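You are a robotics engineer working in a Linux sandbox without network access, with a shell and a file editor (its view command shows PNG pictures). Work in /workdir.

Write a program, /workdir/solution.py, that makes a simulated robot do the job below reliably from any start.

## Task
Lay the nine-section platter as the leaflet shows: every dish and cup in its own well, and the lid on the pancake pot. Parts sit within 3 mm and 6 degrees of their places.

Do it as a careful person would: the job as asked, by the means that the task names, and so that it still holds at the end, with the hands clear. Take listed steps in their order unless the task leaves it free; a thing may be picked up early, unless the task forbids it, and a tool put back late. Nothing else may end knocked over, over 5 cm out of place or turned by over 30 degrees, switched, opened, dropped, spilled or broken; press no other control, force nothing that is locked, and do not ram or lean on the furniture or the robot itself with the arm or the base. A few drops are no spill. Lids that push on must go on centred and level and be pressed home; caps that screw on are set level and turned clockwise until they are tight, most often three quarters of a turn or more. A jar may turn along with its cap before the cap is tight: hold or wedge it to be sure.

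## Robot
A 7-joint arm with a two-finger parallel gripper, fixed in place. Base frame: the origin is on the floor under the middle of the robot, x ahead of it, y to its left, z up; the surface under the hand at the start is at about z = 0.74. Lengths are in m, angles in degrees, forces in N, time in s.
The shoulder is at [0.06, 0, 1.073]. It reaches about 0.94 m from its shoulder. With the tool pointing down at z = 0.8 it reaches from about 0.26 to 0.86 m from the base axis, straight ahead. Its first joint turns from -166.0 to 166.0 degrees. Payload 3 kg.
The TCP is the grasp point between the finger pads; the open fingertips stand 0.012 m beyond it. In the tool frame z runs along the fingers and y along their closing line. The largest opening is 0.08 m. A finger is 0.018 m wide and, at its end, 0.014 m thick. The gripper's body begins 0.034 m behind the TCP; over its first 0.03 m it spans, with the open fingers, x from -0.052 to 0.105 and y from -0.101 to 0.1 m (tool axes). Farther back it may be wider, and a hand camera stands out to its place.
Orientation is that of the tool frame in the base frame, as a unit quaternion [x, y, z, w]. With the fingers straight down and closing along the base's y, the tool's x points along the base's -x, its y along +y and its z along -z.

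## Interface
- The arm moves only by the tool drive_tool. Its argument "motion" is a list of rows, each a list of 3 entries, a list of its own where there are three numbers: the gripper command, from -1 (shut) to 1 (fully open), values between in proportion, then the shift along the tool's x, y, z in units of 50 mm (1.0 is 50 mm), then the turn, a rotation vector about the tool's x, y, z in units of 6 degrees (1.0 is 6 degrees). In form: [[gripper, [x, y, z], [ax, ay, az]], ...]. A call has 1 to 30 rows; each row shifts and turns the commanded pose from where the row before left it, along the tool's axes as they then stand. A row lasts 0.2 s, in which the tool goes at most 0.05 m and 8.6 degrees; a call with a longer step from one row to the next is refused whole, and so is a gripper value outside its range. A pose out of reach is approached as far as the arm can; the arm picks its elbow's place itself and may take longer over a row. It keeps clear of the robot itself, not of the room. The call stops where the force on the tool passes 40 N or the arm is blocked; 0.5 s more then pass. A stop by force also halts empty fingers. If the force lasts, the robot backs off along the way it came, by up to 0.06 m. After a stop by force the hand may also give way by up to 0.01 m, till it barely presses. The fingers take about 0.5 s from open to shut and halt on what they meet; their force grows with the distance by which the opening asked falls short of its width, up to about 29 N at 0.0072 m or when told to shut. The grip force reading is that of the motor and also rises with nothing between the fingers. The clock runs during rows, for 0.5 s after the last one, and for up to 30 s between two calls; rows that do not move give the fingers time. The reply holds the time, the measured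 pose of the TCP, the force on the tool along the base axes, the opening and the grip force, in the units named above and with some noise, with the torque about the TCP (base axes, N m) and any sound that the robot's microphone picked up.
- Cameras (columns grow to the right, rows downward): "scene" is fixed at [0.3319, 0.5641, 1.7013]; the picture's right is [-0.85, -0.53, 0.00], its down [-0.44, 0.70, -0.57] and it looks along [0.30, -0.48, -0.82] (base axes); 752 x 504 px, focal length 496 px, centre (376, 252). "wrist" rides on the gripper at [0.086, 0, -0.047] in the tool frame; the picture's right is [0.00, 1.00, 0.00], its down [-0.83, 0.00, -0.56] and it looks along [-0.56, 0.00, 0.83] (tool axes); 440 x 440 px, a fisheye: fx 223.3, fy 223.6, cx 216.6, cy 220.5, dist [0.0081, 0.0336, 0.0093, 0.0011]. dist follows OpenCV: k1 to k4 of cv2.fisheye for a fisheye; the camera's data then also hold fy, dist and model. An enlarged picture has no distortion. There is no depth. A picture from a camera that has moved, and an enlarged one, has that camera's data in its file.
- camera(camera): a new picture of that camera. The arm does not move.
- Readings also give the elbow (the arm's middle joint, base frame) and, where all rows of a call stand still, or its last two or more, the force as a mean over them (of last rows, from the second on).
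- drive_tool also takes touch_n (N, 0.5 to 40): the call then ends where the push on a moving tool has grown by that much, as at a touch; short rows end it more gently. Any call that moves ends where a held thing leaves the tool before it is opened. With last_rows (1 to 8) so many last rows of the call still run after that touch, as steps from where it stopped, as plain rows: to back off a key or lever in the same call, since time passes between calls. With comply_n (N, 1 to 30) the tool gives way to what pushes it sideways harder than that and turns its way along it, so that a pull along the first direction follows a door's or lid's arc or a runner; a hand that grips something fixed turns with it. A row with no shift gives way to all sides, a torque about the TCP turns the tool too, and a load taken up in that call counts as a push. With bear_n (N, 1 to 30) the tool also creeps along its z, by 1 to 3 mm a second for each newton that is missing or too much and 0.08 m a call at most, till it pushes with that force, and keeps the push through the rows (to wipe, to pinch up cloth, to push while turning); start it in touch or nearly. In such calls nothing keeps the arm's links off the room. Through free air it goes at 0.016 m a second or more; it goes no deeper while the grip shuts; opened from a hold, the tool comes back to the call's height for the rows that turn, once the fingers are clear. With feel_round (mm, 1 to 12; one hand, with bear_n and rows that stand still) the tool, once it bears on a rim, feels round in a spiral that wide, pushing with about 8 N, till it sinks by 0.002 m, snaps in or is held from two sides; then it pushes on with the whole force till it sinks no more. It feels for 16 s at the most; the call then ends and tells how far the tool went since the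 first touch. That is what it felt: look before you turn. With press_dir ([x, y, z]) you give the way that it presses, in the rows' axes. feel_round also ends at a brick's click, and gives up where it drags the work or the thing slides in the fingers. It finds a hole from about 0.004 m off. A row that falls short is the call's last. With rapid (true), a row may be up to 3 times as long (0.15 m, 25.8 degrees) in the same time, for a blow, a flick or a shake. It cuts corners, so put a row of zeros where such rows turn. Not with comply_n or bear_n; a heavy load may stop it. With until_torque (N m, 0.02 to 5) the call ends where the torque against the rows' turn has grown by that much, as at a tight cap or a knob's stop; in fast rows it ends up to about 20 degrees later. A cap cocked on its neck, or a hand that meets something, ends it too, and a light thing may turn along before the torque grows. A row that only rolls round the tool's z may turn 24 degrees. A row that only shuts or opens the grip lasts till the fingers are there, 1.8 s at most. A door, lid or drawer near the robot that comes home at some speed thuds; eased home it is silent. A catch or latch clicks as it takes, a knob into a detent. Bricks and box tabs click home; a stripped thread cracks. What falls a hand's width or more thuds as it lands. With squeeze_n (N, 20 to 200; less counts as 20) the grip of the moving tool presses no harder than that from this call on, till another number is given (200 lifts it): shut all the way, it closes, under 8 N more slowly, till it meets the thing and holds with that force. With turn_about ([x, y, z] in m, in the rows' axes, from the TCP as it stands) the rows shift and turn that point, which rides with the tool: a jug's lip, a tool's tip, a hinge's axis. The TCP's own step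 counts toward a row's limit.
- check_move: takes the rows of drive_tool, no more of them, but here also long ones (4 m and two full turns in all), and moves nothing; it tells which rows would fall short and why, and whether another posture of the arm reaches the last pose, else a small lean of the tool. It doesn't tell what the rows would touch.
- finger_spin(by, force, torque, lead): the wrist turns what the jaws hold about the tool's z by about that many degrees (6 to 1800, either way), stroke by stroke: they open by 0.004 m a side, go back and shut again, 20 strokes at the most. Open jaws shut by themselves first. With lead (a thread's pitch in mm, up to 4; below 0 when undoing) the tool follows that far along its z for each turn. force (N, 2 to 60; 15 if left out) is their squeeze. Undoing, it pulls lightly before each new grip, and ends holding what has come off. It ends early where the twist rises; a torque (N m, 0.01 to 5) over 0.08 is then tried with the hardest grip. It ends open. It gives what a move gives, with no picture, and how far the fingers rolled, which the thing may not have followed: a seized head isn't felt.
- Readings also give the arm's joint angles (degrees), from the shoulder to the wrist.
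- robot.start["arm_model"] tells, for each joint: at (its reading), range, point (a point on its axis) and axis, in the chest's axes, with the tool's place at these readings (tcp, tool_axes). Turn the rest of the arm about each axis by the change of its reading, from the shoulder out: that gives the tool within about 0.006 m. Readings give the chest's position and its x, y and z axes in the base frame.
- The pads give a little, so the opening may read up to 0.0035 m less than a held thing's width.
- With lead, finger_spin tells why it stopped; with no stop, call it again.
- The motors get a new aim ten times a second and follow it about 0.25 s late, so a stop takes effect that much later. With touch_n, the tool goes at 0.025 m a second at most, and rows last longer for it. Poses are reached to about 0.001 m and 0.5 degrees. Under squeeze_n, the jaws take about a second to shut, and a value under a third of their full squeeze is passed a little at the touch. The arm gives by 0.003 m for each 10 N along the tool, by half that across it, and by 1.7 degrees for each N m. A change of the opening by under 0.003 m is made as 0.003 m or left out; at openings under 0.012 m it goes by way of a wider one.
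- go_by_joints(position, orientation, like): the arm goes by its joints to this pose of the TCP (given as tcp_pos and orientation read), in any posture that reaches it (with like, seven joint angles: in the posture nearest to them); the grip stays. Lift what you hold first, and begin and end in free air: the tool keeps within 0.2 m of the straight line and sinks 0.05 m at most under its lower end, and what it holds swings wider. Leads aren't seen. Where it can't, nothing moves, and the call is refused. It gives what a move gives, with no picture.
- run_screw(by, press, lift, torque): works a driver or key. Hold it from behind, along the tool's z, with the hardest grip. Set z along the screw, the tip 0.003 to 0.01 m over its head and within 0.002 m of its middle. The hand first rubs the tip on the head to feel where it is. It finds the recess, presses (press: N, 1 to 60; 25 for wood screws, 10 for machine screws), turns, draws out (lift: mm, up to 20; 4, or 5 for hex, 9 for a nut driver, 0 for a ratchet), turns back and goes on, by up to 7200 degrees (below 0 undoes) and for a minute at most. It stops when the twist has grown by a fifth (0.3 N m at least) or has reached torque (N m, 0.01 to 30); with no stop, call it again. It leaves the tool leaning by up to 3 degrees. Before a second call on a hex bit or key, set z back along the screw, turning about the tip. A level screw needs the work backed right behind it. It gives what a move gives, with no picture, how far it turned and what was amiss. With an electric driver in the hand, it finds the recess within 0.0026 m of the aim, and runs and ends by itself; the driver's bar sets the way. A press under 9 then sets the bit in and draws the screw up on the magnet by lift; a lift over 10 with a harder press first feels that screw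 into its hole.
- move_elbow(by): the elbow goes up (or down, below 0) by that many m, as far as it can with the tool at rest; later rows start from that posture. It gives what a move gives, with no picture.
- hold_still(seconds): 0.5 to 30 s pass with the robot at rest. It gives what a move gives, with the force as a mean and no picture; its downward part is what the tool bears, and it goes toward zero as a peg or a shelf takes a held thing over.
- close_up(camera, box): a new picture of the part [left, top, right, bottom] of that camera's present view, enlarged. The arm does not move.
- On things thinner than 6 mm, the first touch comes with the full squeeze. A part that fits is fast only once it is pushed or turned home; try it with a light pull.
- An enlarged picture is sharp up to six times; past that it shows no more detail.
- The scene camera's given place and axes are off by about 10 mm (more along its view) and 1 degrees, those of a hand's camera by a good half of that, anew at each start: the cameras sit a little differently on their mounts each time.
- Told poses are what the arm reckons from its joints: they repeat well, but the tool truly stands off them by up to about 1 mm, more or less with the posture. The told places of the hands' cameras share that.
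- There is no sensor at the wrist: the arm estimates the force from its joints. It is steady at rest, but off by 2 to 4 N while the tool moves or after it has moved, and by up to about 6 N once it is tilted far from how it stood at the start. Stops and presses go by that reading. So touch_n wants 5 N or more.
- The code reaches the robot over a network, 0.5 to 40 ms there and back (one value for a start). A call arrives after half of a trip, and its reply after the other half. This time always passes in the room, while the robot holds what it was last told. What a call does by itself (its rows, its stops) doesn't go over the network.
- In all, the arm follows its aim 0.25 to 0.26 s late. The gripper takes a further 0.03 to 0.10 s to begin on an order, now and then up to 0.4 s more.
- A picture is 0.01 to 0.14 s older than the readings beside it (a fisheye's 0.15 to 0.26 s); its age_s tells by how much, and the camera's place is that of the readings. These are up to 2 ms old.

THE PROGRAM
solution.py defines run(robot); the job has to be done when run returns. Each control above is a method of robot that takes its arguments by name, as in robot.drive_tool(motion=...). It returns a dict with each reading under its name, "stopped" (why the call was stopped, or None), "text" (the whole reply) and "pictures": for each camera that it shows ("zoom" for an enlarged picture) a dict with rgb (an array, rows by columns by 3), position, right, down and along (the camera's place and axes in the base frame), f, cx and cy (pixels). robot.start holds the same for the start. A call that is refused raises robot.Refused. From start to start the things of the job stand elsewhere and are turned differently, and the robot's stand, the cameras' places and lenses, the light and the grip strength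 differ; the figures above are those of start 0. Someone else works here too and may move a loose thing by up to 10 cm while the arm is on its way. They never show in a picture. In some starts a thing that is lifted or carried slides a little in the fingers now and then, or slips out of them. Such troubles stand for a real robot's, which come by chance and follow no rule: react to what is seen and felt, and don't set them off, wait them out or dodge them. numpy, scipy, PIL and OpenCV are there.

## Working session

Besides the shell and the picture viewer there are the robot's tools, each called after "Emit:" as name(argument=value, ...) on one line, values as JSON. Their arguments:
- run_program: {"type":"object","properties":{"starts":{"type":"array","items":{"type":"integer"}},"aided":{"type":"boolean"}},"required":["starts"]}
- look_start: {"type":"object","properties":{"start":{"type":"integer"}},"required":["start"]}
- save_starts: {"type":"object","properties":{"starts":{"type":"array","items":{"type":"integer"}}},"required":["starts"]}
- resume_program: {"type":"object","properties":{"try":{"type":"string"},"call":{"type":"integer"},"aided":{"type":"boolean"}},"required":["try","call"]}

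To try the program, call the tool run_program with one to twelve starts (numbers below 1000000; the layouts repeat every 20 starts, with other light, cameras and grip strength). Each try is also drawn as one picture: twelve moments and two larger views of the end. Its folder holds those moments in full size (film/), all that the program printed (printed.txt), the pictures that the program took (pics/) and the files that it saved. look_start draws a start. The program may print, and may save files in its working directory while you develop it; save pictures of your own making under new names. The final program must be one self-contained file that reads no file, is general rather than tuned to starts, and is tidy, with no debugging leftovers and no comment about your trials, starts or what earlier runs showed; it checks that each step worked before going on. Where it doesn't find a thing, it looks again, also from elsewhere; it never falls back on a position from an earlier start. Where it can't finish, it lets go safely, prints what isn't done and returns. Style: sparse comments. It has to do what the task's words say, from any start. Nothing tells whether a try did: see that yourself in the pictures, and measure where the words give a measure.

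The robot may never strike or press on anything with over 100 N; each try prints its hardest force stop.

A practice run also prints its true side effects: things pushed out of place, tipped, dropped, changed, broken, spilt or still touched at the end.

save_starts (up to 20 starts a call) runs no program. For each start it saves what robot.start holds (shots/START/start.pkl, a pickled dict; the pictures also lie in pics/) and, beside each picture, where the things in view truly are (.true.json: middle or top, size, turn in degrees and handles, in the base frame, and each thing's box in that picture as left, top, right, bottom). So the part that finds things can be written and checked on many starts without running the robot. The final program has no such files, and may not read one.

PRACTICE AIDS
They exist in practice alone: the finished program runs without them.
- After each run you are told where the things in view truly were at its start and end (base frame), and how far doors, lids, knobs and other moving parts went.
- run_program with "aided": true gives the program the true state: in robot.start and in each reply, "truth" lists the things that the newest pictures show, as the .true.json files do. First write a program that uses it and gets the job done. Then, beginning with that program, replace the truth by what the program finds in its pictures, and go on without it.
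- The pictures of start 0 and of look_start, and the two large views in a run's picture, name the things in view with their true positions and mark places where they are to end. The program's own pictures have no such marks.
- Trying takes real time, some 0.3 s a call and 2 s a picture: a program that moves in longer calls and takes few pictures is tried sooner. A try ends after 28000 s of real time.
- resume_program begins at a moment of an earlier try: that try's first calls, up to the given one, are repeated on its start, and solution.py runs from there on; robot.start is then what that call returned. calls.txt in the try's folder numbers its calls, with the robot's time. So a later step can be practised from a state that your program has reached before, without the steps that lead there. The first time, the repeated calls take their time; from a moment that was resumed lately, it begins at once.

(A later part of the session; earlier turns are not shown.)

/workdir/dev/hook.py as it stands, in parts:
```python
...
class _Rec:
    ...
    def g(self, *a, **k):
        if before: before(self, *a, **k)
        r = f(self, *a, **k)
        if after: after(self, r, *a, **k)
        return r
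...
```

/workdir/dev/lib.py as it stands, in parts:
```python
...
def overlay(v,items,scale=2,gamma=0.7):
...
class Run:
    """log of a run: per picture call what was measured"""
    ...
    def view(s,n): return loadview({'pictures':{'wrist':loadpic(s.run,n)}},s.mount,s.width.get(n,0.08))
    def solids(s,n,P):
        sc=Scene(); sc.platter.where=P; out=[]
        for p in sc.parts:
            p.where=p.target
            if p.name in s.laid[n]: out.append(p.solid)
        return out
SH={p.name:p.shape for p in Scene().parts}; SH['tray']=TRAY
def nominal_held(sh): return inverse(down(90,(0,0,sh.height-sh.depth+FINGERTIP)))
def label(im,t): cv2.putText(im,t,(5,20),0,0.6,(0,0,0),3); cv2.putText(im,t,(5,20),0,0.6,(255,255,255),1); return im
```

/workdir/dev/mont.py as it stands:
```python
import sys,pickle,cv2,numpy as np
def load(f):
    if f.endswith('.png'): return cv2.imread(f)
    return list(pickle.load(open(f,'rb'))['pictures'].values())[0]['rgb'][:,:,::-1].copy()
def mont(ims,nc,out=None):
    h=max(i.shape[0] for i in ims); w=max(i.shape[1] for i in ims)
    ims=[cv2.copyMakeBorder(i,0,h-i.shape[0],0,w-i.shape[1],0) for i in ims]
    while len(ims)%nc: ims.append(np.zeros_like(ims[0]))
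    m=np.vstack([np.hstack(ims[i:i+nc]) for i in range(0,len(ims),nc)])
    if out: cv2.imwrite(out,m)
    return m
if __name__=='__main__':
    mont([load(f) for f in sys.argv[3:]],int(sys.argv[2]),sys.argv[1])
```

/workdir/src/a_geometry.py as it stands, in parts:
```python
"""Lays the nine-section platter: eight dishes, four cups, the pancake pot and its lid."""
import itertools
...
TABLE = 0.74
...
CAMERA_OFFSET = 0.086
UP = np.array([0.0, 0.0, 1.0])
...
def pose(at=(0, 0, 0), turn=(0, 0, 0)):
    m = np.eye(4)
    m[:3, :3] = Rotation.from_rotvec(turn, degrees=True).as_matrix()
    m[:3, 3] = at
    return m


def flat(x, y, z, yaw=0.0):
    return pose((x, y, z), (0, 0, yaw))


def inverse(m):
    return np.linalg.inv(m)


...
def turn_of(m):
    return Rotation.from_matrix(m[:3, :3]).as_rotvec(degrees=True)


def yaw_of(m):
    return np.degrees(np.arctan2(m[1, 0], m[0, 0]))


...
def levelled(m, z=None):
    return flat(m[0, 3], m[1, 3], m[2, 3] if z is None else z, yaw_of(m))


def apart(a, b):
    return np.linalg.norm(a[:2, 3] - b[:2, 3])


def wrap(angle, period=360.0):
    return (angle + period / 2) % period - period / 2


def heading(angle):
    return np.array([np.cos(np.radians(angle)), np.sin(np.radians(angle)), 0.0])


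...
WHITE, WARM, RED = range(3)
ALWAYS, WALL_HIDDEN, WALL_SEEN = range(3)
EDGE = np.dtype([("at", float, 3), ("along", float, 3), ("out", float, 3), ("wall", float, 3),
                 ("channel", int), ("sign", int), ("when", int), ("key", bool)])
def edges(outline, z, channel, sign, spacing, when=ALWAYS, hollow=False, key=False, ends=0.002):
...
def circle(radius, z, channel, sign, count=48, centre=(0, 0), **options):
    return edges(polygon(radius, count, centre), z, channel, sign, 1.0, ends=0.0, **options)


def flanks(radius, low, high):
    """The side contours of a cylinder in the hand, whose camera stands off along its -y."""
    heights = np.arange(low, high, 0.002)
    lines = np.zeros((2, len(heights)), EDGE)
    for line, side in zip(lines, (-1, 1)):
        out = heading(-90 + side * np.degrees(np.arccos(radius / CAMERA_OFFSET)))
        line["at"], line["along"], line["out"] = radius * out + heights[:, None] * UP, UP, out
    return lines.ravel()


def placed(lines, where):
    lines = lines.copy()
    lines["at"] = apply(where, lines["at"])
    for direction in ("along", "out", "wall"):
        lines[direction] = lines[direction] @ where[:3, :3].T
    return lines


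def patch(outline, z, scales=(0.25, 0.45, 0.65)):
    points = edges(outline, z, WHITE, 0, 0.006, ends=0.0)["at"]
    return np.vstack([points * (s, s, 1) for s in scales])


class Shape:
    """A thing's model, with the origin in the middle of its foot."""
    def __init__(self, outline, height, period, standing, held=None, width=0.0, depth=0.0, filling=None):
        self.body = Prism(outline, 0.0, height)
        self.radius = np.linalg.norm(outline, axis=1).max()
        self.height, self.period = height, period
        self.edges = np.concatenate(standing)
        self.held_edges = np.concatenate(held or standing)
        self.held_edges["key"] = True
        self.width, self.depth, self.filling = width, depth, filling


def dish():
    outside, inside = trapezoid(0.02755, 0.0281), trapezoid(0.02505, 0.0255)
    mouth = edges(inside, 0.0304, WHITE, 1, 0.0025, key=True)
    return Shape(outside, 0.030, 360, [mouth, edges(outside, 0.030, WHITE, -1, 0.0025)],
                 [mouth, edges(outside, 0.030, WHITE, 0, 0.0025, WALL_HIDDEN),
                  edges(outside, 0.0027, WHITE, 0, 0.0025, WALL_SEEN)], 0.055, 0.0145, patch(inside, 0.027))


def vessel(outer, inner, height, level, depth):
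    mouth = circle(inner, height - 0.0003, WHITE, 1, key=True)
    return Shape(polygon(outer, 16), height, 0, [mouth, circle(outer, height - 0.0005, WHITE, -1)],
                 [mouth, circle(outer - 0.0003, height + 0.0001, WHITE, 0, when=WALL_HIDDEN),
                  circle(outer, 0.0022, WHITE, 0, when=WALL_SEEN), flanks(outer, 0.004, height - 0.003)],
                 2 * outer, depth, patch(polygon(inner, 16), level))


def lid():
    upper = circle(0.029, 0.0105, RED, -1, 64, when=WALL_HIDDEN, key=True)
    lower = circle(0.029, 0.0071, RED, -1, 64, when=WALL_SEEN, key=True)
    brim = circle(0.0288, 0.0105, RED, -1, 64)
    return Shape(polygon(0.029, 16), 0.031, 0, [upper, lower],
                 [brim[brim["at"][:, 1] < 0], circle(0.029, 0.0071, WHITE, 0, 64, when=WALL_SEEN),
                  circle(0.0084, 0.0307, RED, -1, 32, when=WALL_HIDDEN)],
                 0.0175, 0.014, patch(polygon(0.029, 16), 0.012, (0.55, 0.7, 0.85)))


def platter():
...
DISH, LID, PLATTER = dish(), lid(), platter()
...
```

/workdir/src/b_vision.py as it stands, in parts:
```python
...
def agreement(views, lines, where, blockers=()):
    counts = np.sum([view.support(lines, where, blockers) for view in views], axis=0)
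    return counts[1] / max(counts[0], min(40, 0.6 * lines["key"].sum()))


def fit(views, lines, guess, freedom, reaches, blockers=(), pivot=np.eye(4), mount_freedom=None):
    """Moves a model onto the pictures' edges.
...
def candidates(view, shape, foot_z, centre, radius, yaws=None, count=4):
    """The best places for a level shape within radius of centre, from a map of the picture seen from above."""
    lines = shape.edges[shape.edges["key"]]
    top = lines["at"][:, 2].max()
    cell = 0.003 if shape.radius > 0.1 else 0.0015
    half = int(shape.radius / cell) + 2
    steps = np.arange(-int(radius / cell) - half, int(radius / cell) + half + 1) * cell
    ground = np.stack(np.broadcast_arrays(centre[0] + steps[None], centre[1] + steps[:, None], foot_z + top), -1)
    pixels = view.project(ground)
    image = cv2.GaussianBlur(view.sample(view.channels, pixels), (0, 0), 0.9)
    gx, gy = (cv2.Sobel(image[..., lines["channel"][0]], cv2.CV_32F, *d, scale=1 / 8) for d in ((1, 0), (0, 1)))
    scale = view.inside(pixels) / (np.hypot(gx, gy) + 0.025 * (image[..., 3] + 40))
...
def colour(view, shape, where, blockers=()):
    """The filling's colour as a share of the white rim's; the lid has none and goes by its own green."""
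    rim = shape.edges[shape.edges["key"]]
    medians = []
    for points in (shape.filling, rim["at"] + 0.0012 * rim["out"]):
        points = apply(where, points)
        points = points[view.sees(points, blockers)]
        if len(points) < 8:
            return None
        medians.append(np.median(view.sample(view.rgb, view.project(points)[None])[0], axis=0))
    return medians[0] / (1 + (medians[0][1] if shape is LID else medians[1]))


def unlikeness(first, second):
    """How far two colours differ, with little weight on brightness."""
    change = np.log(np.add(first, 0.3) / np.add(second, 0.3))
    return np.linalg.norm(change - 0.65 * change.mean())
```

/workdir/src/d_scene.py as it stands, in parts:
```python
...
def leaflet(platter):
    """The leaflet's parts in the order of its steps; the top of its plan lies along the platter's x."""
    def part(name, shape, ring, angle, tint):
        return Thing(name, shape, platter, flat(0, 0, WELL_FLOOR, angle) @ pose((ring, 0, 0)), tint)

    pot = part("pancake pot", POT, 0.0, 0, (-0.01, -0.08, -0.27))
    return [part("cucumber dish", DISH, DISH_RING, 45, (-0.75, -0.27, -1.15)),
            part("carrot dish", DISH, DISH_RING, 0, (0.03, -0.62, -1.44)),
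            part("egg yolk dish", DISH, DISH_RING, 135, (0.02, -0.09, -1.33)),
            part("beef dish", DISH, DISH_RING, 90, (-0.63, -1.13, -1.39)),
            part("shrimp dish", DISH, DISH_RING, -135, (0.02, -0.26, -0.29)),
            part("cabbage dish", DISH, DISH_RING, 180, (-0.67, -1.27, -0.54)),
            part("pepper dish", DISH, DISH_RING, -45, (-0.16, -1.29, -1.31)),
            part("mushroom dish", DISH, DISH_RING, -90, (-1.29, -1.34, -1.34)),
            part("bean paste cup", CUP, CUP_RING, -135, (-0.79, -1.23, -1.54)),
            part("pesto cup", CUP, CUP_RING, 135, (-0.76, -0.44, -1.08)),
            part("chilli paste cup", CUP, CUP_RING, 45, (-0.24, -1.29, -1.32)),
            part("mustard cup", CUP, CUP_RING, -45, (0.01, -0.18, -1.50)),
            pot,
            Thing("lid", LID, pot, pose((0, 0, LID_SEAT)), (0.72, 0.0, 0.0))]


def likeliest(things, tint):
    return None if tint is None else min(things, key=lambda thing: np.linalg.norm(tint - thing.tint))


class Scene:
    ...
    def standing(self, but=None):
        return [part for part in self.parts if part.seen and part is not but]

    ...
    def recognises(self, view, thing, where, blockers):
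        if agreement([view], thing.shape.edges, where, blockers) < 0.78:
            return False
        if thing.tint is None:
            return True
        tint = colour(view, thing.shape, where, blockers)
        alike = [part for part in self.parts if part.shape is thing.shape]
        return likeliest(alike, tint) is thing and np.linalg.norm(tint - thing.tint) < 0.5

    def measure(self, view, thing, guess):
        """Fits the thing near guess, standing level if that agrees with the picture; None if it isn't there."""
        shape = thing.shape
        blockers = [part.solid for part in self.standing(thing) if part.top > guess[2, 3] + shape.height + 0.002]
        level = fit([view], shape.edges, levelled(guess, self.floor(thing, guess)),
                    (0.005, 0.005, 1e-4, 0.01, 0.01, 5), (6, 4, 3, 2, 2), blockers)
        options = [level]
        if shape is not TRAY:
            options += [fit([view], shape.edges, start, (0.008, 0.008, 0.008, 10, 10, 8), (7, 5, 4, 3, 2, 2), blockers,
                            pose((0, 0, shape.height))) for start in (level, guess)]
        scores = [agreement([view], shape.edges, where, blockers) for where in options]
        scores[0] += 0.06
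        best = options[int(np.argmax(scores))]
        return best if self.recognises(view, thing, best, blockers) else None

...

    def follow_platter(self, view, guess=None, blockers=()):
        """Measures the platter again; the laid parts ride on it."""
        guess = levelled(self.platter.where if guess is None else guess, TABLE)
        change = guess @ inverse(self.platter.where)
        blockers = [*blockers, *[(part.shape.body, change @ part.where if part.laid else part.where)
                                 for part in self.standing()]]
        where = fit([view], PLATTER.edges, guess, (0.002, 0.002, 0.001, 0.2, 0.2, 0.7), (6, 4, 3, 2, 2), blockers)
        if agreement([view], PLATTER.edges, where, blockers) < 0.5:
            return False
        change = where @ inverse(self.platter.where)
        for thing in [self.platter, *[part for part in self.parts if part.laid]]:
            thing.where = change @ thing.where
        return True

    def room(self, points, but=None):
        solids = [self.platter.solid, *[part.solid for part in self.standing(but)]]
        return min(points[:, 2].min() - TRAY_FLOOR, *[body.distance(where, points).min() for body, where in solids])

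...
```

```bash
cd /workdir && python3 - <<'EOF'
import re
p='src/d_scene.py'; s=open(p).read()
for name,t in {"cucumber dish":"(0.46, 0.75, 0.29)","carrot dish":"(0.90, 0.46, 0.19)","egg yolk dish":"(0.98, 0.84, 0.21)","beef dish":"(0.45, 0.28, 0.23)","shrimp dish":"(1.01, 0.74, 0.72)","cabbage dish":"(0.41, 0.23, 0.48)","pepper dish":"(0.81, 0.23, 0.22)","mushroom dish":"(0.23, 0.22, 0.22)","bean paste cup":"(0.41, 0.25, 0.17)","pesto cup":"(0.37, 0.58, 0.24)","chilli paste cup":"(0.77, 0.19, 0.18)","mustard cup":"(1.03, 0.84, 0.19)","pancake pot":"(0.98, 0.91, 0.75)"}.items():
    s,n=re.subn(r'(part\("%s", [^\n]*?, )\([-\d., ]+\)\)'%name, lambda m:m.group(1)+t+')', s); assert n==1,name
s=s.replace("(0.72, 0.0, 0.0))]","(2.4, 1.0, 0.95))]")
s=s.replace("key=lambda thing: np.linalg.norm(tint - thing.tint))","key=lambda thing: unlikeness(tint, thing.tint))")
s=s.replace('''        if agreement([view], thing.shape.edges, where, blockers) < 0.78:
            return False
        if thing.tint is None:
            return True
''','''        if agreement([view], thing.shape.edges, where, blockers) < 0.72:
            return False
        if thing.tint is None or thing.seen and apart(thing.where, where) < 0.006:
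            return True
''')
s=s.replace("np.linalg.norm(tint - thing.tint) < 0.5","unlikeness(tint, thing.tint) < 0.35")
s=s.replace("blockers = [part.solid for part in self.standing(thing) if part.top > guess[2, 3] + shape.height + 0.002]","blockers = [part.solid for part in self.standing(thing)]")
old=s[s.index("    def follow_platter"):s.index("    def room")]
new='''    def follow_platter(self, view, guess=None, blockers=()):
        """Measures the platter again, by its own edges and the rims of the laid parts, which ride on it."""
        guess = levelled(self.platter.where if guess is None else guess, TABLE)
        local = inverse(self.platter.where)
        laid = [part for part in self.parts if part.laid]
        lines = np.concatenate([PLATTER.edges, *[placed(part.shape.rim[::2], local @ part.where) for part in laid]])
        blockers = [*blockers, *[(part.shape.body, guess @ local @ part.where) if part.laid else part.solid
                                 for part in self.standing()]]
        where = fit([view], lines, guess, (0.002, 0.002, 0.001, 0.2, 0.2, 0.7), (6, 4, 3, 2, 2), blockers)
        if agreement([view], lines, where, blockers) < 0.55:
            return False
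        for thing in [self.platter, *laid]:
            thing.where = where @ local @ thing.where
        return True

'''
s=s.replace(old,new); open(p,'w').write(s)
p='src/a_geometry.py'; s=open(p).read()
s=s.replace('''        self.edges = np.concatenate(standing)
''','''        self.edges = np.concatenate(standing)
        self.rim = self.edges[self.edges["key"]]
''')
s=s.replace("brim = circle(0.0288, 0.0105, RED, -1, 64)","brim = circle(0.0288, 0.0100, RED, -1, 64)")
open(p,'w').write(s)
p='src/b_vision.py'; s=open(p).read()
s=s.replace('''    lines = shape.edges[shape.edges["key"]]
''','''    lines = shape.rim
''')
s=s.replace('''    rim = shape.edges[shape.edges["key"]]
    medians = []
    for points in (shape.filling, rim["at"] + 0.0012 * rim["out"]):''','''    medians = []
    for points in (shape.filling, shape.rim["at"] + 0.0012 * shape.rim["out"]):''')
open(p,'w').write(s)
EOF
cat > dev/t12.py <<'EOF'
# local optima of the in-hand fit
from lib import *
import time
for run in sys.argv[1:]:
    R=Run(run); cnt={}
    for n,ev in R.ev.items():
        for e in ev:
            if e[0]!='hold': continue
            cnt[e[1]]=cnt.get(e[1],0)+1
            if cnt[e[1]] not in (1,3): continue
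            v=R.view(n); sh=SH[e[1]]; g=nominal_held(sh)
            if sh is DISH:
                if e[2] is None: continue
                if abs(wrap(yaw_of(v.tool@g)-yaw_of(e[2])))>90: g=flat(0,0,0,180)@g
            def trial(h,sw):
                w=fit([v],sh.held_edges,v.tool@h,(0.003,0.0005,0.003,0.4,sw,0.5),(3,2,2),pivot=inverse(h)); return agreement([v],sh.held_edges,w),inverse(v.tool)@w
            t=time.time(); a0,h0=trial(g,0.05); a1,h1=trial(g,4); res=[]
            for x,z,p in itertools.product((-.005,-.0025,0,.0025,.005),(-.005,-.0025,0,.0025,.005),(-6,0,6)):
                a,h=trial(pose((x,0,z),(0,p,0))@g,4); d=h@inverse(h0); res.append((a,d[0,3]*1000,d[2,3]*1000,turn_of(d)[1],x,z,p))
            res=np.array(res); bad=(np.hypot(res[:,1],res[:,2])>1.3)|(abs(res[:,3])>3)
            b=res[bad][res[bad][:,0].argmax()]; d=h1@inverse(h0)
            print(run[-1],n,e[1][:8],'a %.2f free %.2f p%.1f'%(a0,a1,turn_of(d)[1]),'d',(h0[:3,3]-g[:3,3])*1000,'conv %d'%(~bad).sum(),'best false',b[:4],'t%.3f'%((time.time()-t)/77))
EOF
python3 dev/t12.py runs/008_start0 runs/008_start3
```

```text
0 32 cucumber a 0.85 free 0.85 p0.0 d [ 0.81  0.19 -0.17] conv 13 best false [ 0.7  -2.47  0.2   1.29] t0.005
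0 37 cucumber a 0.90 free 0.90 p0.0 d [ 0.8   0.2  -0.16] conv 5 best false [ 0.72 -2.12  1.44  0.16] t0.005
0 49 carrot d a 0.85 free 0.86 p0.1 d [ 0.78  0.23 -0.04] conv 8 best false [ 0.73  2.11 -0.23 -0.48] t0.005
0 54 carrot d a 0.90 free 0.91 p0.2 d [ 0.94  0.24 -0.13] conv 4 best false [ 0.7   1.93 -0.12 -0.26] t0.005
0 66 egg yolk a 0.88 free 0.88 p-0.1 d [ 0.5   0.27 -0.47] conv 14 best false [ 0.8  -2.34  0.12  1.42] t0.005
0 71 egg yolk a 0.86 free 0.86 p0.0 d [ 0.49  0.28 -0.5 ] conv 9 best false [ 0.83 -1.92  1.29  0.4 ] t0.005
0 91 beef dis a 0.88 free 0.89 p-0.3 d [ 0.87  0.39 -0.2 ] conv 9 best false [ 0.76 -2.23  1.28 -0.25] t0.005
0 96 beef dis a 0.81 free 0.78 p-0.2 d [0.78 0.44 0.  ] conv 4 best false [ 0.84 -1.36  0.05  1.11] t0.005
0 108 shrimp d a 0.83 free 0.85 p0.2 d [ 0.28  0.3  -0.17] conv 7 best false [ 0.75 -1.98  0.09  1.68] t0.005
0 113 shrimp d a 0.94 free 0.93 p-0.1 d [ 0.21  0.32 -0.15] conv 9 best false [ 0.78 -1.9   1.23  0.19] t0.005
0 125 cabbage  a 0.86 free 0.89 p0.4 d [ 0.48  0.37 -0.99] conv 12 best false [ 0.79  2.04 -0.14 -0.41] t0.005
0 130 cabbage  a 0.81 free 0.83 p0.8 d [-0.85  0.84 -0.13] conv 3 best false [ 0.83  1.84 -1.02  0.85] t0.005
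0 142 pepper d a 0.86 free 0.86 p-0.1 d [0.3  0.17 0.05] conv 10 best false [ 0.69 -2.56  0.17  1.29] t0.005
0 147 pepper d a 0.91 free 0.90 p-0.1 d [0.21 0.13 0.05] conv 6 best false [ 0.7   1.72 -0.17 -0.58] t0.005
0 303 mushroom a 0.81 free 0.87 p0.5 d [ 1.09  0.18 -0.06] conv 10 best false [ 0.76  2.1  -0.17 -0.13] t0.005
0 308 mushroom a 0.87 free 0.88 p0.3 d [ 0.8   0.23 -0.02] conv 8 best false [ 0.83 -4.59  1.78  0.97] t0.005
0 352 bean pas a 0.93 free 0.93 p0.4 d [-0.15  0.36 -0.63] conv 21 best false [ 0.62  1.92 -1.81 -1.73] t0.004
0 365 bean pas a 0.86 free 0.85 p0.2 d [-0.59  0.24 -0.64] conv 18 best false [ 0.65 -1.56  1.42  2.24] t0.004
0 380 pesto cu a 0.97 free 0.97 p-0.1 d [-0.52  0.21  0.67] conv 15 best false [ 0.87  0.64  0.31 -3.3 ] t0.004
0 385 pesto cu a 0.85 free 0.84 p0.1 d [-0.18  0.32  0.57] conv 18 best false [ 0.69 -1.03  0.92  1.48] t0.004
0 399 chilli p a 0.85 free 0.86 p0.1 d [-1.21  0.25  0.36] conv 16 best false [ 0.62  2.   -1.77 -1.95] t0.004
0 404 chilli p a 0.85 free 0.86 p0.2 d [-0.85  0.27  0.2 ] conv 16 best false [ 0.61 -1.05  0.92  1.64] t0.004
0 516 mustard  a 0.92 free 0.93 p-0.3 d [-0.77  0.23 -0.25] conv 21 best false [ 0.62  1.33 -1.44 -2.56] t0.004
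0 521 mustard  a 0.92 free 0.92 p0.0 d [-0.43  0.18 -0.35] conv 19 best false [ 0.65 -1.35  1.24  1.86] t0.004
0 578 pancake  a 0.73 free 0.79 p-0.7 d [-0.63  0.25  0.16] conv 19 best false [ 0.54 -1.41  1.9   0.64] t0.004
0 583 pancake  a 0.80 free 0.85 p-1.1 d [-0.45  0.15 -0.01] conv 19 best false [ 0.58 -1.04  1.94  0.39] t0.004
0 611 lid a 0.75 free 0.78 p-1.3 d [ 1.76  0.18 -0.86] conv 12 best false [ 0.65  2.67 -0.66 -9.16] t0.004
0 633 lid a 0.76 free 0.79 p-1.0 d [ 1.43  0.19 -1.54] conv 11 best false [ 0.65  2.51 -0.59 -8.22] t0.004
3 32 cucumber a 0.93 free 0.94 p-0.1 d [0.68 0.33 0.11] conv 12 best false [ 0.8  -1.13  1.67  1.38] t0.005
3 37 cucumber a 0.94 free 0.93 p-0.0 d [0.47 0.12 0.28] conv 10 best false [ 0.73 -5.09  1.71  0.06] t0.005
3 50 carrot d a 0.85 free 0.89 p-0.4 d [0.18 0.28 0.48] conv 8 best false [ 0.72 -2.72  1.39 -0.63] t0.005
3 55 carrot d a 0.95 free 0.96 p0.2 d [0.55 0.32 0.48] conv 4 best false [ 0.85 -3.1   0.29  1.38] t0.005
3 207 egg yolk a 0.94 free 0.94 p-0.0 d [ 0.34  0.24 -0.06] conv 14 best false [ 0.82 -1.89  0.05  1.18] t0.005
3 212 egg yolk a 0.94 free 0.93 p-0.0 d [0.29 0.29 0.  ] conv 5 best false [ 0.76 -2.01  1.19  0.15] t0.005
3 224 beef dis a 0.90 free 0.90 p0.0 d [0.75 0.32 0.04] conv 9 best false [ 0.74 -1.66  0.09  0.92] t0.005
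3 229 beef dis a 0.83 free 0.79 p-0.2 d [-1.8   0.08  0.45] conv 3 best false [ 0.82 -0.76  1.32 -1.67] t0.005
3 245 shrimp d a 0.87 free 0.88 p-0.4 d [ 0.24  0.33 -0.25] conv 12 best false [ 0.8  -1.54 -0.09  0.98] t0.005
3 250 shrimp d a 0.91 free 0.92 p-0.5 d [-0.14  0.28 -0.1 ] conv 6 best false [ 0.77 -2.18  1.22 -0.3 ] t0.005
3 262 cabbage  a 0.96 free 0.95 p-0.0 d [0.83 0.33 0.93] conv 11 best false [ 0.78  1.82 -0.1  -0.69] t0.005
3 267 cabbage  a 0.83 free 0.88 p0.8 d [-1.07  0.25  0.91] conv 6 best false [ 0.82  2.1  -0.09 -0.06] t0.005
3 279 pepper d a 0.94 free 0.94 p0.2 d [0.5  0.18 0.42] conv 14 best false [ 0.77 -2.24  0.18  1.26] t0.005
3 284 pepper d a 0.91 free 0.92 p0.2 d [0.4  0.16 0.45] conv 12 best false [ 0.74 -2.39  1.44 -0.78] t0.005
3 300 mushroom a 0.97 free 0.95 p-0.3 d [ 0.28  0.15 -0.23] conv 7 best false [ 0.82  2.03 -0.13 -0.97] t0.005
3 305 mushroom a 0.95 free 0.93 p-0.4 d [-0.    0.22 -0.2 ] conv 6 best false [ 0.78 -3.51  0.33  1.07] t0.005
3 451 bean pas a 0.87 free 0.85 p-0.2 d [-1.16  0.27  0.65] conv 16 best false [ 0.65  1.05  0.21 -3.3 ] t0.004
3 464 bean pas a 0.89 free 0.90 p0.2 d [-1.42  0.19  0.49] conv 17 best false [ 0.63 -1.31  2.6   8.18] t0.004
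3 479 pesto cu a 0.94 free 0.94 p0.0 d [-0.79  0.29  0.34] conv 16 best false [ 0.68 -1.08  0.91  1.69] t0.004
3 485 pesto cu a 0.91 free 0.91 p0.2 d [-0.46  0.37  0.22] conv 19 best false [ 0.65  2.05  0.02 -4.3 ] t0.004
3 834 mustard  a 0.89 free 0.90 p0.1 d [-0.14  0.24  0.31] conv 22 best false [ 0.66  1.25 -0.39 -4.37] t0.004
3 839 mustard  a 0.88 free 0.88 p0.2 d [0.17 0.25 0.18] conv 20 best false [ 0.64  1.66 -1.51 -1.77] t0.004
3 861 pancake  a 0.78 free 0.87 p-0.9 d [0.02 0.18 1.1 ] conv 21 best false [ 0.64 -1.28  1.97  0.46] t0.004
3 866 pancake  a 0.80 free 0.84 p-0.5 d [0.54 0.15 0.88] conv 20 best false [ 0.61 -1.04  1.62  0.93] t0.004
3 878 lid a 0.83 free 0.84 p-0.1 d [0.67 0.22 0.18] conv 13 best false [ 0.66  1.28 -1.57 -3.07] t0.003
3 900 lid a 0.84 free 0.84 p-0.3 d [0.77 0.21 0.58] conv 18 best false [ 0.66  1.23 -1.49 -3.11] t0.003
```

```bash
cd /workdir && cat > dev/t13.py <<'EOF'
from lib import *
ims=[]
for run,n in (('runs/008_start0',96),('runs/008_start0',130),('runs/008_start3',229),('runs/008_start3',267),('runs/008_start0',71),('runs/008_start0',308)):
    R=Run(run); e=[e for e in R.ev[n] if e[0]=='hold'][0]
    v=R.view(n); sh=SH[e[1]]; g=nominal_held(sh)
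    if abs(wrap(yaw_of(v.tool@g)-yaw_of(e[2])))>90: g=flat(0,0,0,180)@g
    g=pose((0.0005,0.0002,0))@g
    im=overlay(v,[(sh.held_edges,v.tool@g)],scale=3)
    ims.append(label(im[3*130:3*350,3*110:3*330].copy(),run[-1]+' %d'%n))
cv2.imwrite('dev/o.png',np.vstack([np.hstack(ims[:3]),np.hstack(ims[3:])]))
EOF
python3 dev/t13.py
```

```text
(no output)
```

View /workdir/dev/o.png

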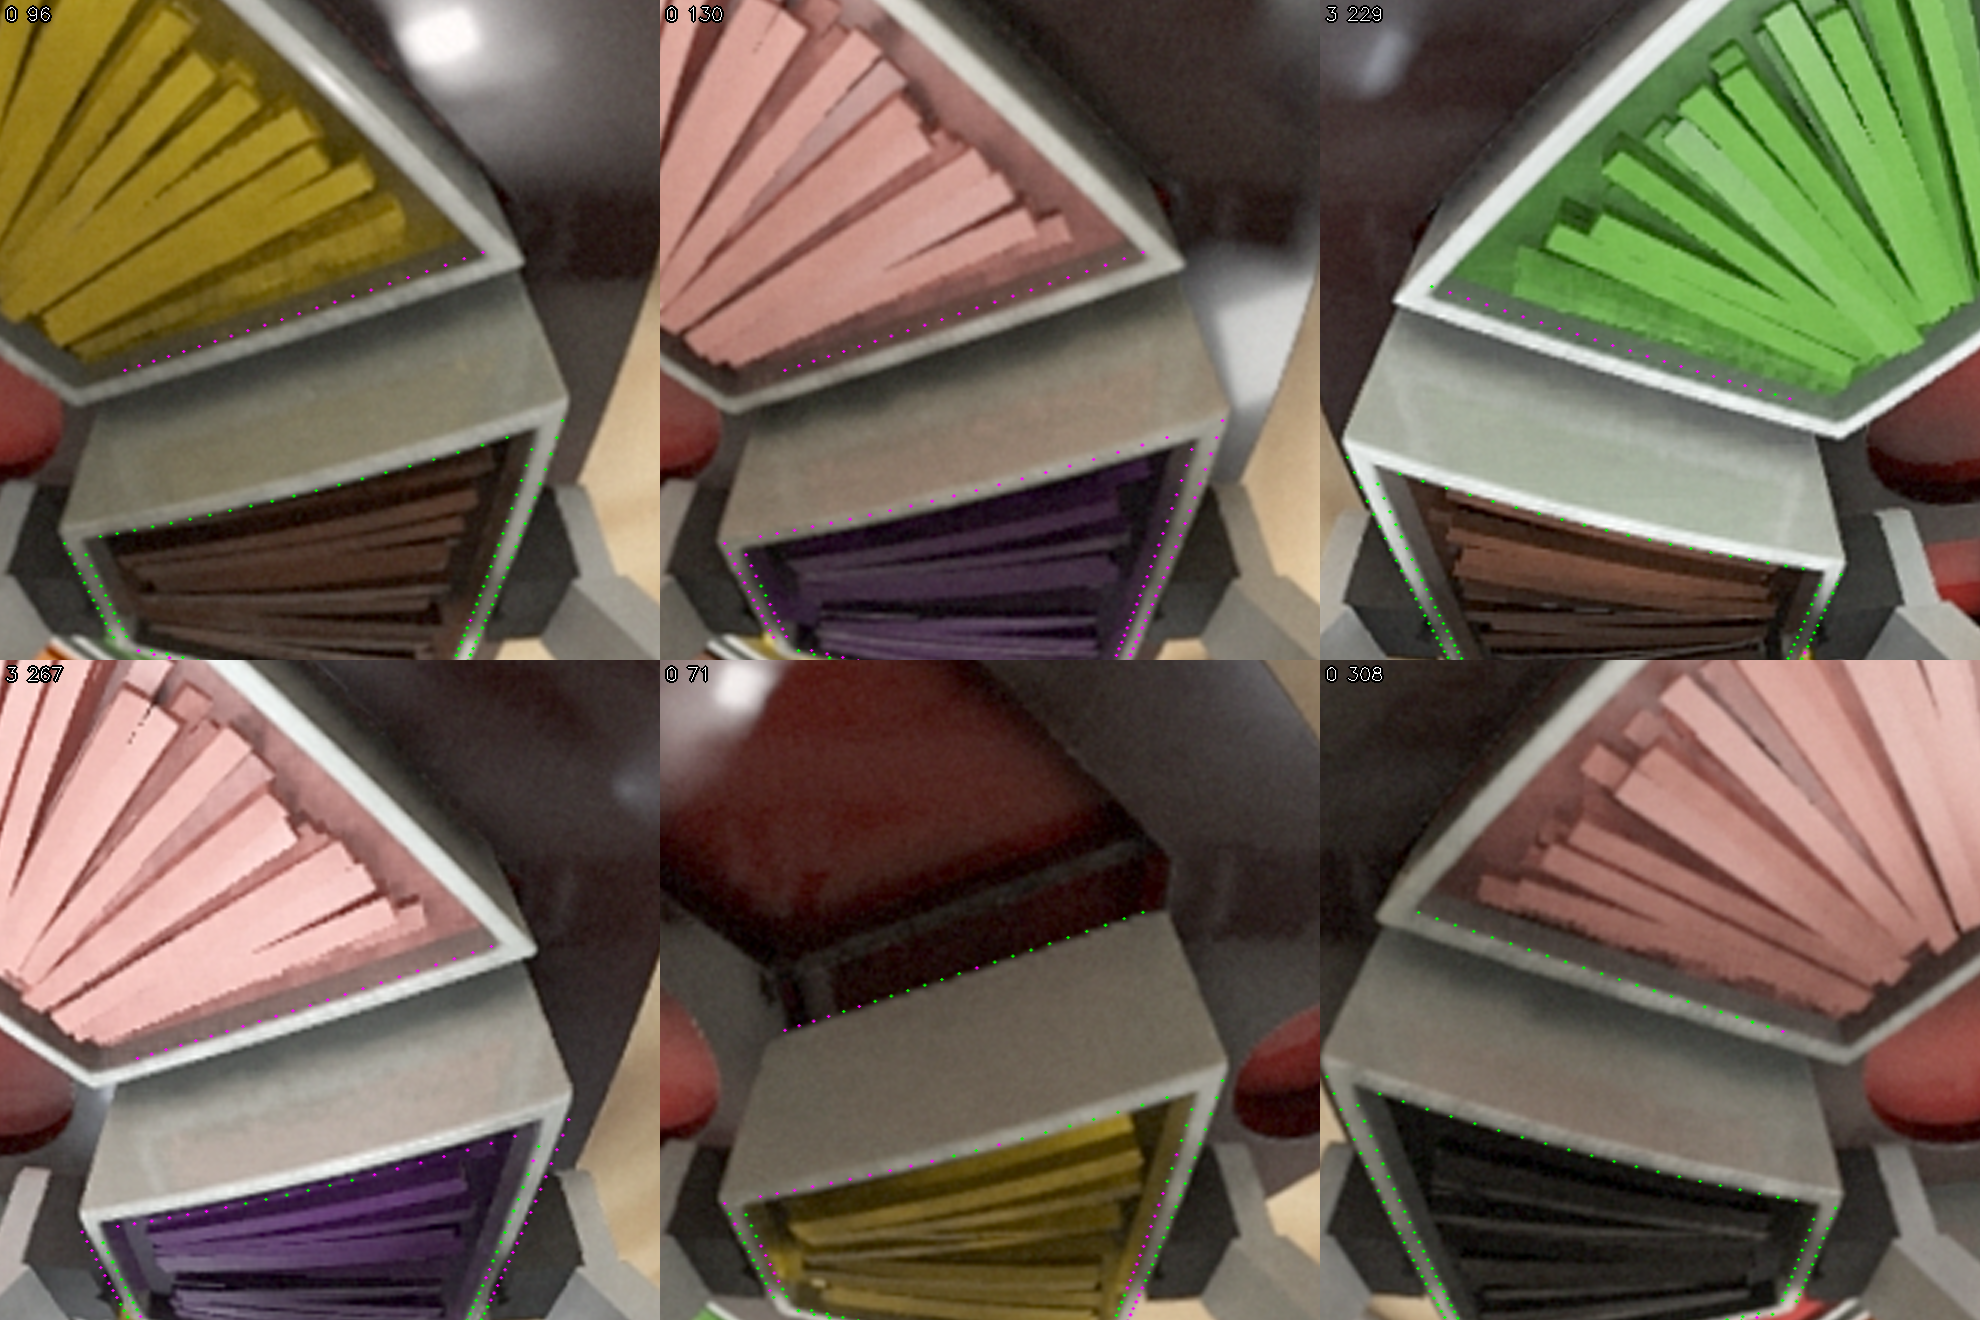

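```bash
cd /workdir && python3 - <<'EOF'
p='src/a_geometry.py'; s=open(p).read()
old=s[s.index("def flanks"):s.index("def placed")]
new='''def upright(at, out, low, high, wall=None):
    heights = np.arange(low, high, 0.002)
    line = np.zeros(len(heights), EDGE)
    line["at"], line["along"], line["out"] = np.r_[at[:2], 0] + heights[:, None] * UP, UP, out
    if wall is not None:
        line["wall"], line["when"] = wall, WALL_SEEN
    return line


'''
s=s.replace(old,new)
s=s.replace('''    return Shape(outside, 0.030, 360, [mouth, edges(outside, 0.030, WHITE, -1, 0.0025)],
                 [mouth, edges(outside, 0.030, WHITE, 0, 0.0025, WALL_HIDDEN),
                  edges(outside, 0.0027, WHITE, 0, 0.0025, WALL_SEEN)], 0.055, 0.0145, patch(inside, 0.027))
''','''    corners = [upright((x, y), (np.sign(x), 0, 0), 0.005, 0.029, heading(112.5 * np.sign(y))) for x, y in outside]
    return Shape(outside, 0.030, 360, [mouth, edges(outside, 0.030, WHITE, -1, 0.0025)],
                 [mouth, edges(outside, 0.030, WHITE, 0, 0.0025, WALL_HIDDEN),
                  edges(outside, 0.0027, WHITE, 0, 0.0025, WALL_SEEN), *corners], 0.055, 0.0145, patch(inside, 0.027))
''')
s=s.replace('''    mouth = circle(inner, height - 0.0003, WHITE, 1, key=True)
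''','''    mouth = circle(inner, height - 0.0003, WHITE, 1, key=True)
    tangents = [heading(-90 + side * np.degrees(np.arccos(outer / CAMERA_OFFSET))) for side in (-1, 1)]
    flanks = [upright(outer * out, out, 0.004, height - 0.003) for out in tangents]
''')
s=s.replace("flanks(outer, 0.004, height - 0.003)]","*flanks]")
open(p,'w').write(s)
p='dev/t12.py'; s=open(p).read()
s=s.replace("            def trial","            P=[q for m in range(n,0,-1) for q in R.ev.get(m,[]) if q[0]=='platter']; B=R.solids(n,P[0][2]) if P else []\n            def trial")
s=s.replace("(3,2,2),pivot","(3,2,2),B,pivot").replace("agreement([v],sh.held_edges,w)","agreement([v],sh.held_edges,w,B)")
open(p,'w').write(s)
EOF
python3 dev/t12.py runs/008_start0 runs/008_start3
```

```text
0 32 cucumber a 0.80 free 0.80 p-0.1 d [ 0.67  0.16 -0.12] conv 16 best false [ 0.65 -1.73 -0.02  1.43] t0.005
0 37 cucumber a 0.87 free 0.87 p-0.0 d [ 0.65  0.16 -0.07] conv 9 best false [ 0.67 -1.63 -0.09  1.66] t0.005
0 49 carrot d a 0.81 free 0.81 p0.0 d [0.7  0.19 0.01] conv 13 best false [ 0.65  2.25 -0.3  -0.44] t0.005
0 54 carrot d a 0.88 free 0.89 p0.1 d [ 0.74  0.21 -0.02] conv 8 best false [ 0.64 -2.14  1.44  0.26] t0.005
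0 66 egg yolk a 0.84 free 0.84 p-0.3 d [ 0.25  0.29 -0.38] conv 17 best false [ 0.69 -1.43 -0.09  1.77] t0.005
0 71 egg yolk a 0.85 free 0.85 p-0.0 d [ 0.28  0.33 -0.37] conv 14 best false [ 0.72 -1.94  1.3   0.27] t0.005
0 91 beef dis a 0.84 free 0.85 p-0.4 d [ 0.75  0.42 -0.15] conv 12 best false [ 0.68 -3.13  1.73 -0.87] t0.005
0 96 beef dis a 0.92 free 0.92 p-0.1 d [0.64 0.47 0.08] conv 7 best false [ 0.78  1.19 -0.6   0.76] t0.005
0 108 shrimp d a 0.81 free 0.81 p0.0 d [ 0.06  0.33 -0.07] conv 9 best false [ 0.67 -2.64  1.64 -0.34] t0.005
0 113 shrimp d a 0.92 free 0.91 p-0.1 d [ 0.    0.34 -0.05] conv 12 best false [ 0.68 -3.07  1.78 -0.72] t0.006
0 125 cabbage  a 0.80 free 0.83 p0.4 d [ 0.44  0.37 -0.97] conv 13 best false [ 0.72  2.1  -0.17 -0.39] t0.006
0 130 cabbage  a 0.83 free 0.90 p0.6 d [ 0.36  0.36 -0.89] conv 9 best false [ 0.78  2.47 -0.29 -0.26] t0.005
0 142 pepper d a 0.77 free 0.78 p-0.2 d [0.18 0.14 0.1 ] conv 11 best false [ 0.68 -1.9  -0.01  1.42] t0.006
0 147 pepper d a 0.90 free 0.89 p-0.2 d [-0.07  0.1   0.19] conv 11 best false [ 0.65 -1.38 -0.27  1.11] t0.006
0 303 mushroom a 0.77 free 0.82 p0.5 d [0.95 0.16 0.  ] conv 12 best false [ 0.67  2.27 -0.24 -0.07] t0.007
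0 308 mushroom a 0.87 free 0.89 p0.5 d [0.72 0.26 0.01] conv 10 best false [ 0.73  1.36 -0.14  0.15] t0.006
0 352 bean pas a 0.93 free 0.93 p0.4 d [-0.15  0.36 -0.63] conv 21 best false [ 0.62  1.92 -1.81 -1.73] t0.006
0 365 bean pas a 0.86 free 0.85 p0.2 d [-0.59  0.24 -0.64] conv 18 best false [ 0.65 -1.56  1.42  2.24] t0.006
0 380 pesto cu a 0.97 free 0.97 p-0.1 d [-0.52  0.21  0.67] conv 15 best false [ 0.87  0.64  0.31 -3.3 ] t0.006
0 385 pesto cu a 0.85 free 0.84 p0.1 d [-0.18  0.32  0.57] conv 18 best false [ 0.69 -1.03  0.92  1.48] t0.006
0 399 chilli p a 0.85 free 0.86 p0.1 d [-1.21  0.25  0.36] conv 16 best false [ 0.62  2.   -1.77 -1.95] t0.006
0 404 chilli p a 0.85 free 0.86 p0.2 d [-0.85  0.27  0.2 ] conv 16 best false [ 0.61 -1.05  0.92  1.64] t0.006
0 516 mustard  a 0.92 free 0.93 p-0.3 d [-0.77  0.23 -0.25] conv 21 best false [ 0.62  1.33 -1.44 -2.56] t0.006
0 521 mustard  a 0.92 free 0.92 p0.0 d [-0.43  0.18 -0.35] conv 19 best false [ 0.65 -1.35  1.24  1.86] t0.006
0 578 pancake  a 0.73 free 0.79 p-0.7 d [-0.63  0.25  0.16] conv 19 best false [ 0.54 -1.41  1.9   0.64] t0.006
0 583 pancake  a 0.80 free 0.85 p-1.1 d [-0.45  0.15 -0.01] conv 19 best false [ 0.58 -1.04  1.94  0.39] t0.007
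0 611 lid a 0.75 free 0.78 p-1.3 d [ 1.76  0.18 -0.86] conv 12 best false [ 0.65  2.67 -0.66 -9.16] t0.006
0 633 lid a 0.76 free 0.79 p-1.0 d [ 1.43  0.19 -1.54] conv 11 best false [ 0.65  2.51 -0.59 -8.22] t0.006
3 32 cucumber a 0.87 free 0.87 p-0.1 d [0.54 0.28 0.2 ] conv 15 best false [ 0.73 -1.87 -0.06  1.1 ] t0.005
3 37 cucumber a 0.91 free 0.90 p-0.1 d [0.26 0.07 0.37] conv 17 best false [ 0.66  1.8  -1.52  2.06] t0.005
3 50 carrot d a 0.88 free 0.90 p-0.6 d [-0.12  0.32  0.58] conv 11 best false [ 0.68 -2.97  1.52 -0.94] t0.005
3 55 carrot d a 0.91 free 0.91 p-0.2 d [0.09 0.39 0.63] conv 10 best false [ 0.76 -3.29  1.74 -0.57] t0.005
3 207 egg yolk a 0.91 free 0.91 p-0.1 d [0.15 0.26 0.03] conv 16 best false [ 0.74 -1.3  -0.14  1.21] t0.005
3 212 egg yolk a 0.89 free 0.89 p-0.1 d [0.13 0.31 0.08] conv 10 best false [ 0.65 -3.16  1.61 -0.56] t0.005
3 224 beef dis a 0.84 free 0.84 p-0.0 d [0.57 0.24 0.16] conv 18 best false [ 0.67 -2.46  1.33 -1.07] t0.006
3 229 beef dis a 0.88 free 0.88 p-0.3 d [0.24 0.2  0.24] conv 10 best false [ 0.76 -2.3   1.31 -1.33] t0.005
3 245 shrimp d a 0.81 free 0.84 p-0.5 d [ 0.09  0.37 -0.17] conv 13 best false [ 0.71 -3.11  1.52 -0.86] t0.006
3 250 shrimp d a 0.90 free 0.92 p-0.6 d [-0.42  0.32 -0.  ] conv 12 best false [ 0.68 -3.06  1.64 -0.93] t0.006
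3 262 cabbage  a 0.89 free 0.89 p-0.0 d [0.66 0.32 1.01] conv 13 best false [ 0.69  2.03 -0.18 -0.66] t0.006
3 267 cabbage  a 0.92 free 0.86 p0.9 d [0.75 0.3  0.92] conv 11 best false [ 0.7  -0.66  0.93  4.04] t0.006
3 279 pepper d a 0.87 free 0.87 p0.1 d [0.36 0.14 0.48] conv 16 best false [ 0.78 -1.46 -0.05  1.3 ] t0.006
3 284 pepper d a 0.88 free 0.90 p0.1 d [0.18 0.13 0.54] conv 15 best false [ 0.71 -2.34  1.4  -0.82] t0.006
3 300 mushroom a 0.89 free 0.88 p-0.3 d [ 0.11  0.1  -0.14] conv 15 best false [ 0.72  2.21 -0.22 -0.97] t0.007
3 305 mushroom a 0.91 free 0.92 p-0.4 d [ 0.23  0.26 -0.2 ] conv 12 best false [ 0.86 -2.94  1.61 -1.49] t0.006
3 451 bean pas a 0.87 free 0.85 p-0.2 d [-1.16  0.27  0.65] conv 16 best false [ 0.65  1.05  0.21 -3.3 ] t0.006
3 464 bean pas a 0.89 free 0.90 p0.2 d [-1.42  0.19  0.49] conv 17 best false [ 0.63 -1.31  2.6   8.18] t0.006
3 479 pesto cu a 0.94 free 0.94 p0.0 d [-0.79  0.29  0.34] conv 16 best false [ 0.68 -1.08  0.91  1.69] t0.006
3 485 pesto cu a 0.91 free 0.91 p0.2 d [-0.46  0.37  0.22] conv 19 best false [ 0.65  2.05  0.02 -4.3 ] t0.006
3 834 mustard  a 0.89 free 0.90 p0.1 d [-0.14  0.24  0.31] conv 22 best false [ 0.66  1.25 -0.39 -4.37] t0.006
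3 839 mustard  a 0.88 free 0.88 p0.2 d [0.17 0.25 0.18] conv 20 best false [ 0.64  1.66 -1.51 -1.77] t0.006
3 861 pancake  a 0.78 free 0.87 p-0.9 d [0.02 0.18 1.1 ] conv 21 best false [ 0.64 -1.28  1.97  0.46] t0.006
3 866 pancake  a 0.80 free 0.84 p-0.5 d [0.54 0.15 0.88] conv 20 best false [ 0.61 -1.04  1.62  0.93] t0.006
3 878 lid a 0.83 free 0.84 p-0.1 d [0.67 0.22 0.18] conv 13 best false [ 0.66  1.28 -1.57 -3.07] t0.005
3 900 lid a 0.84 free 0.84 p-0.3 d [0.77 0.21 0.58] conv 18 best false [ 0.66  1.23 -1.49 -3.11] t0.005
```

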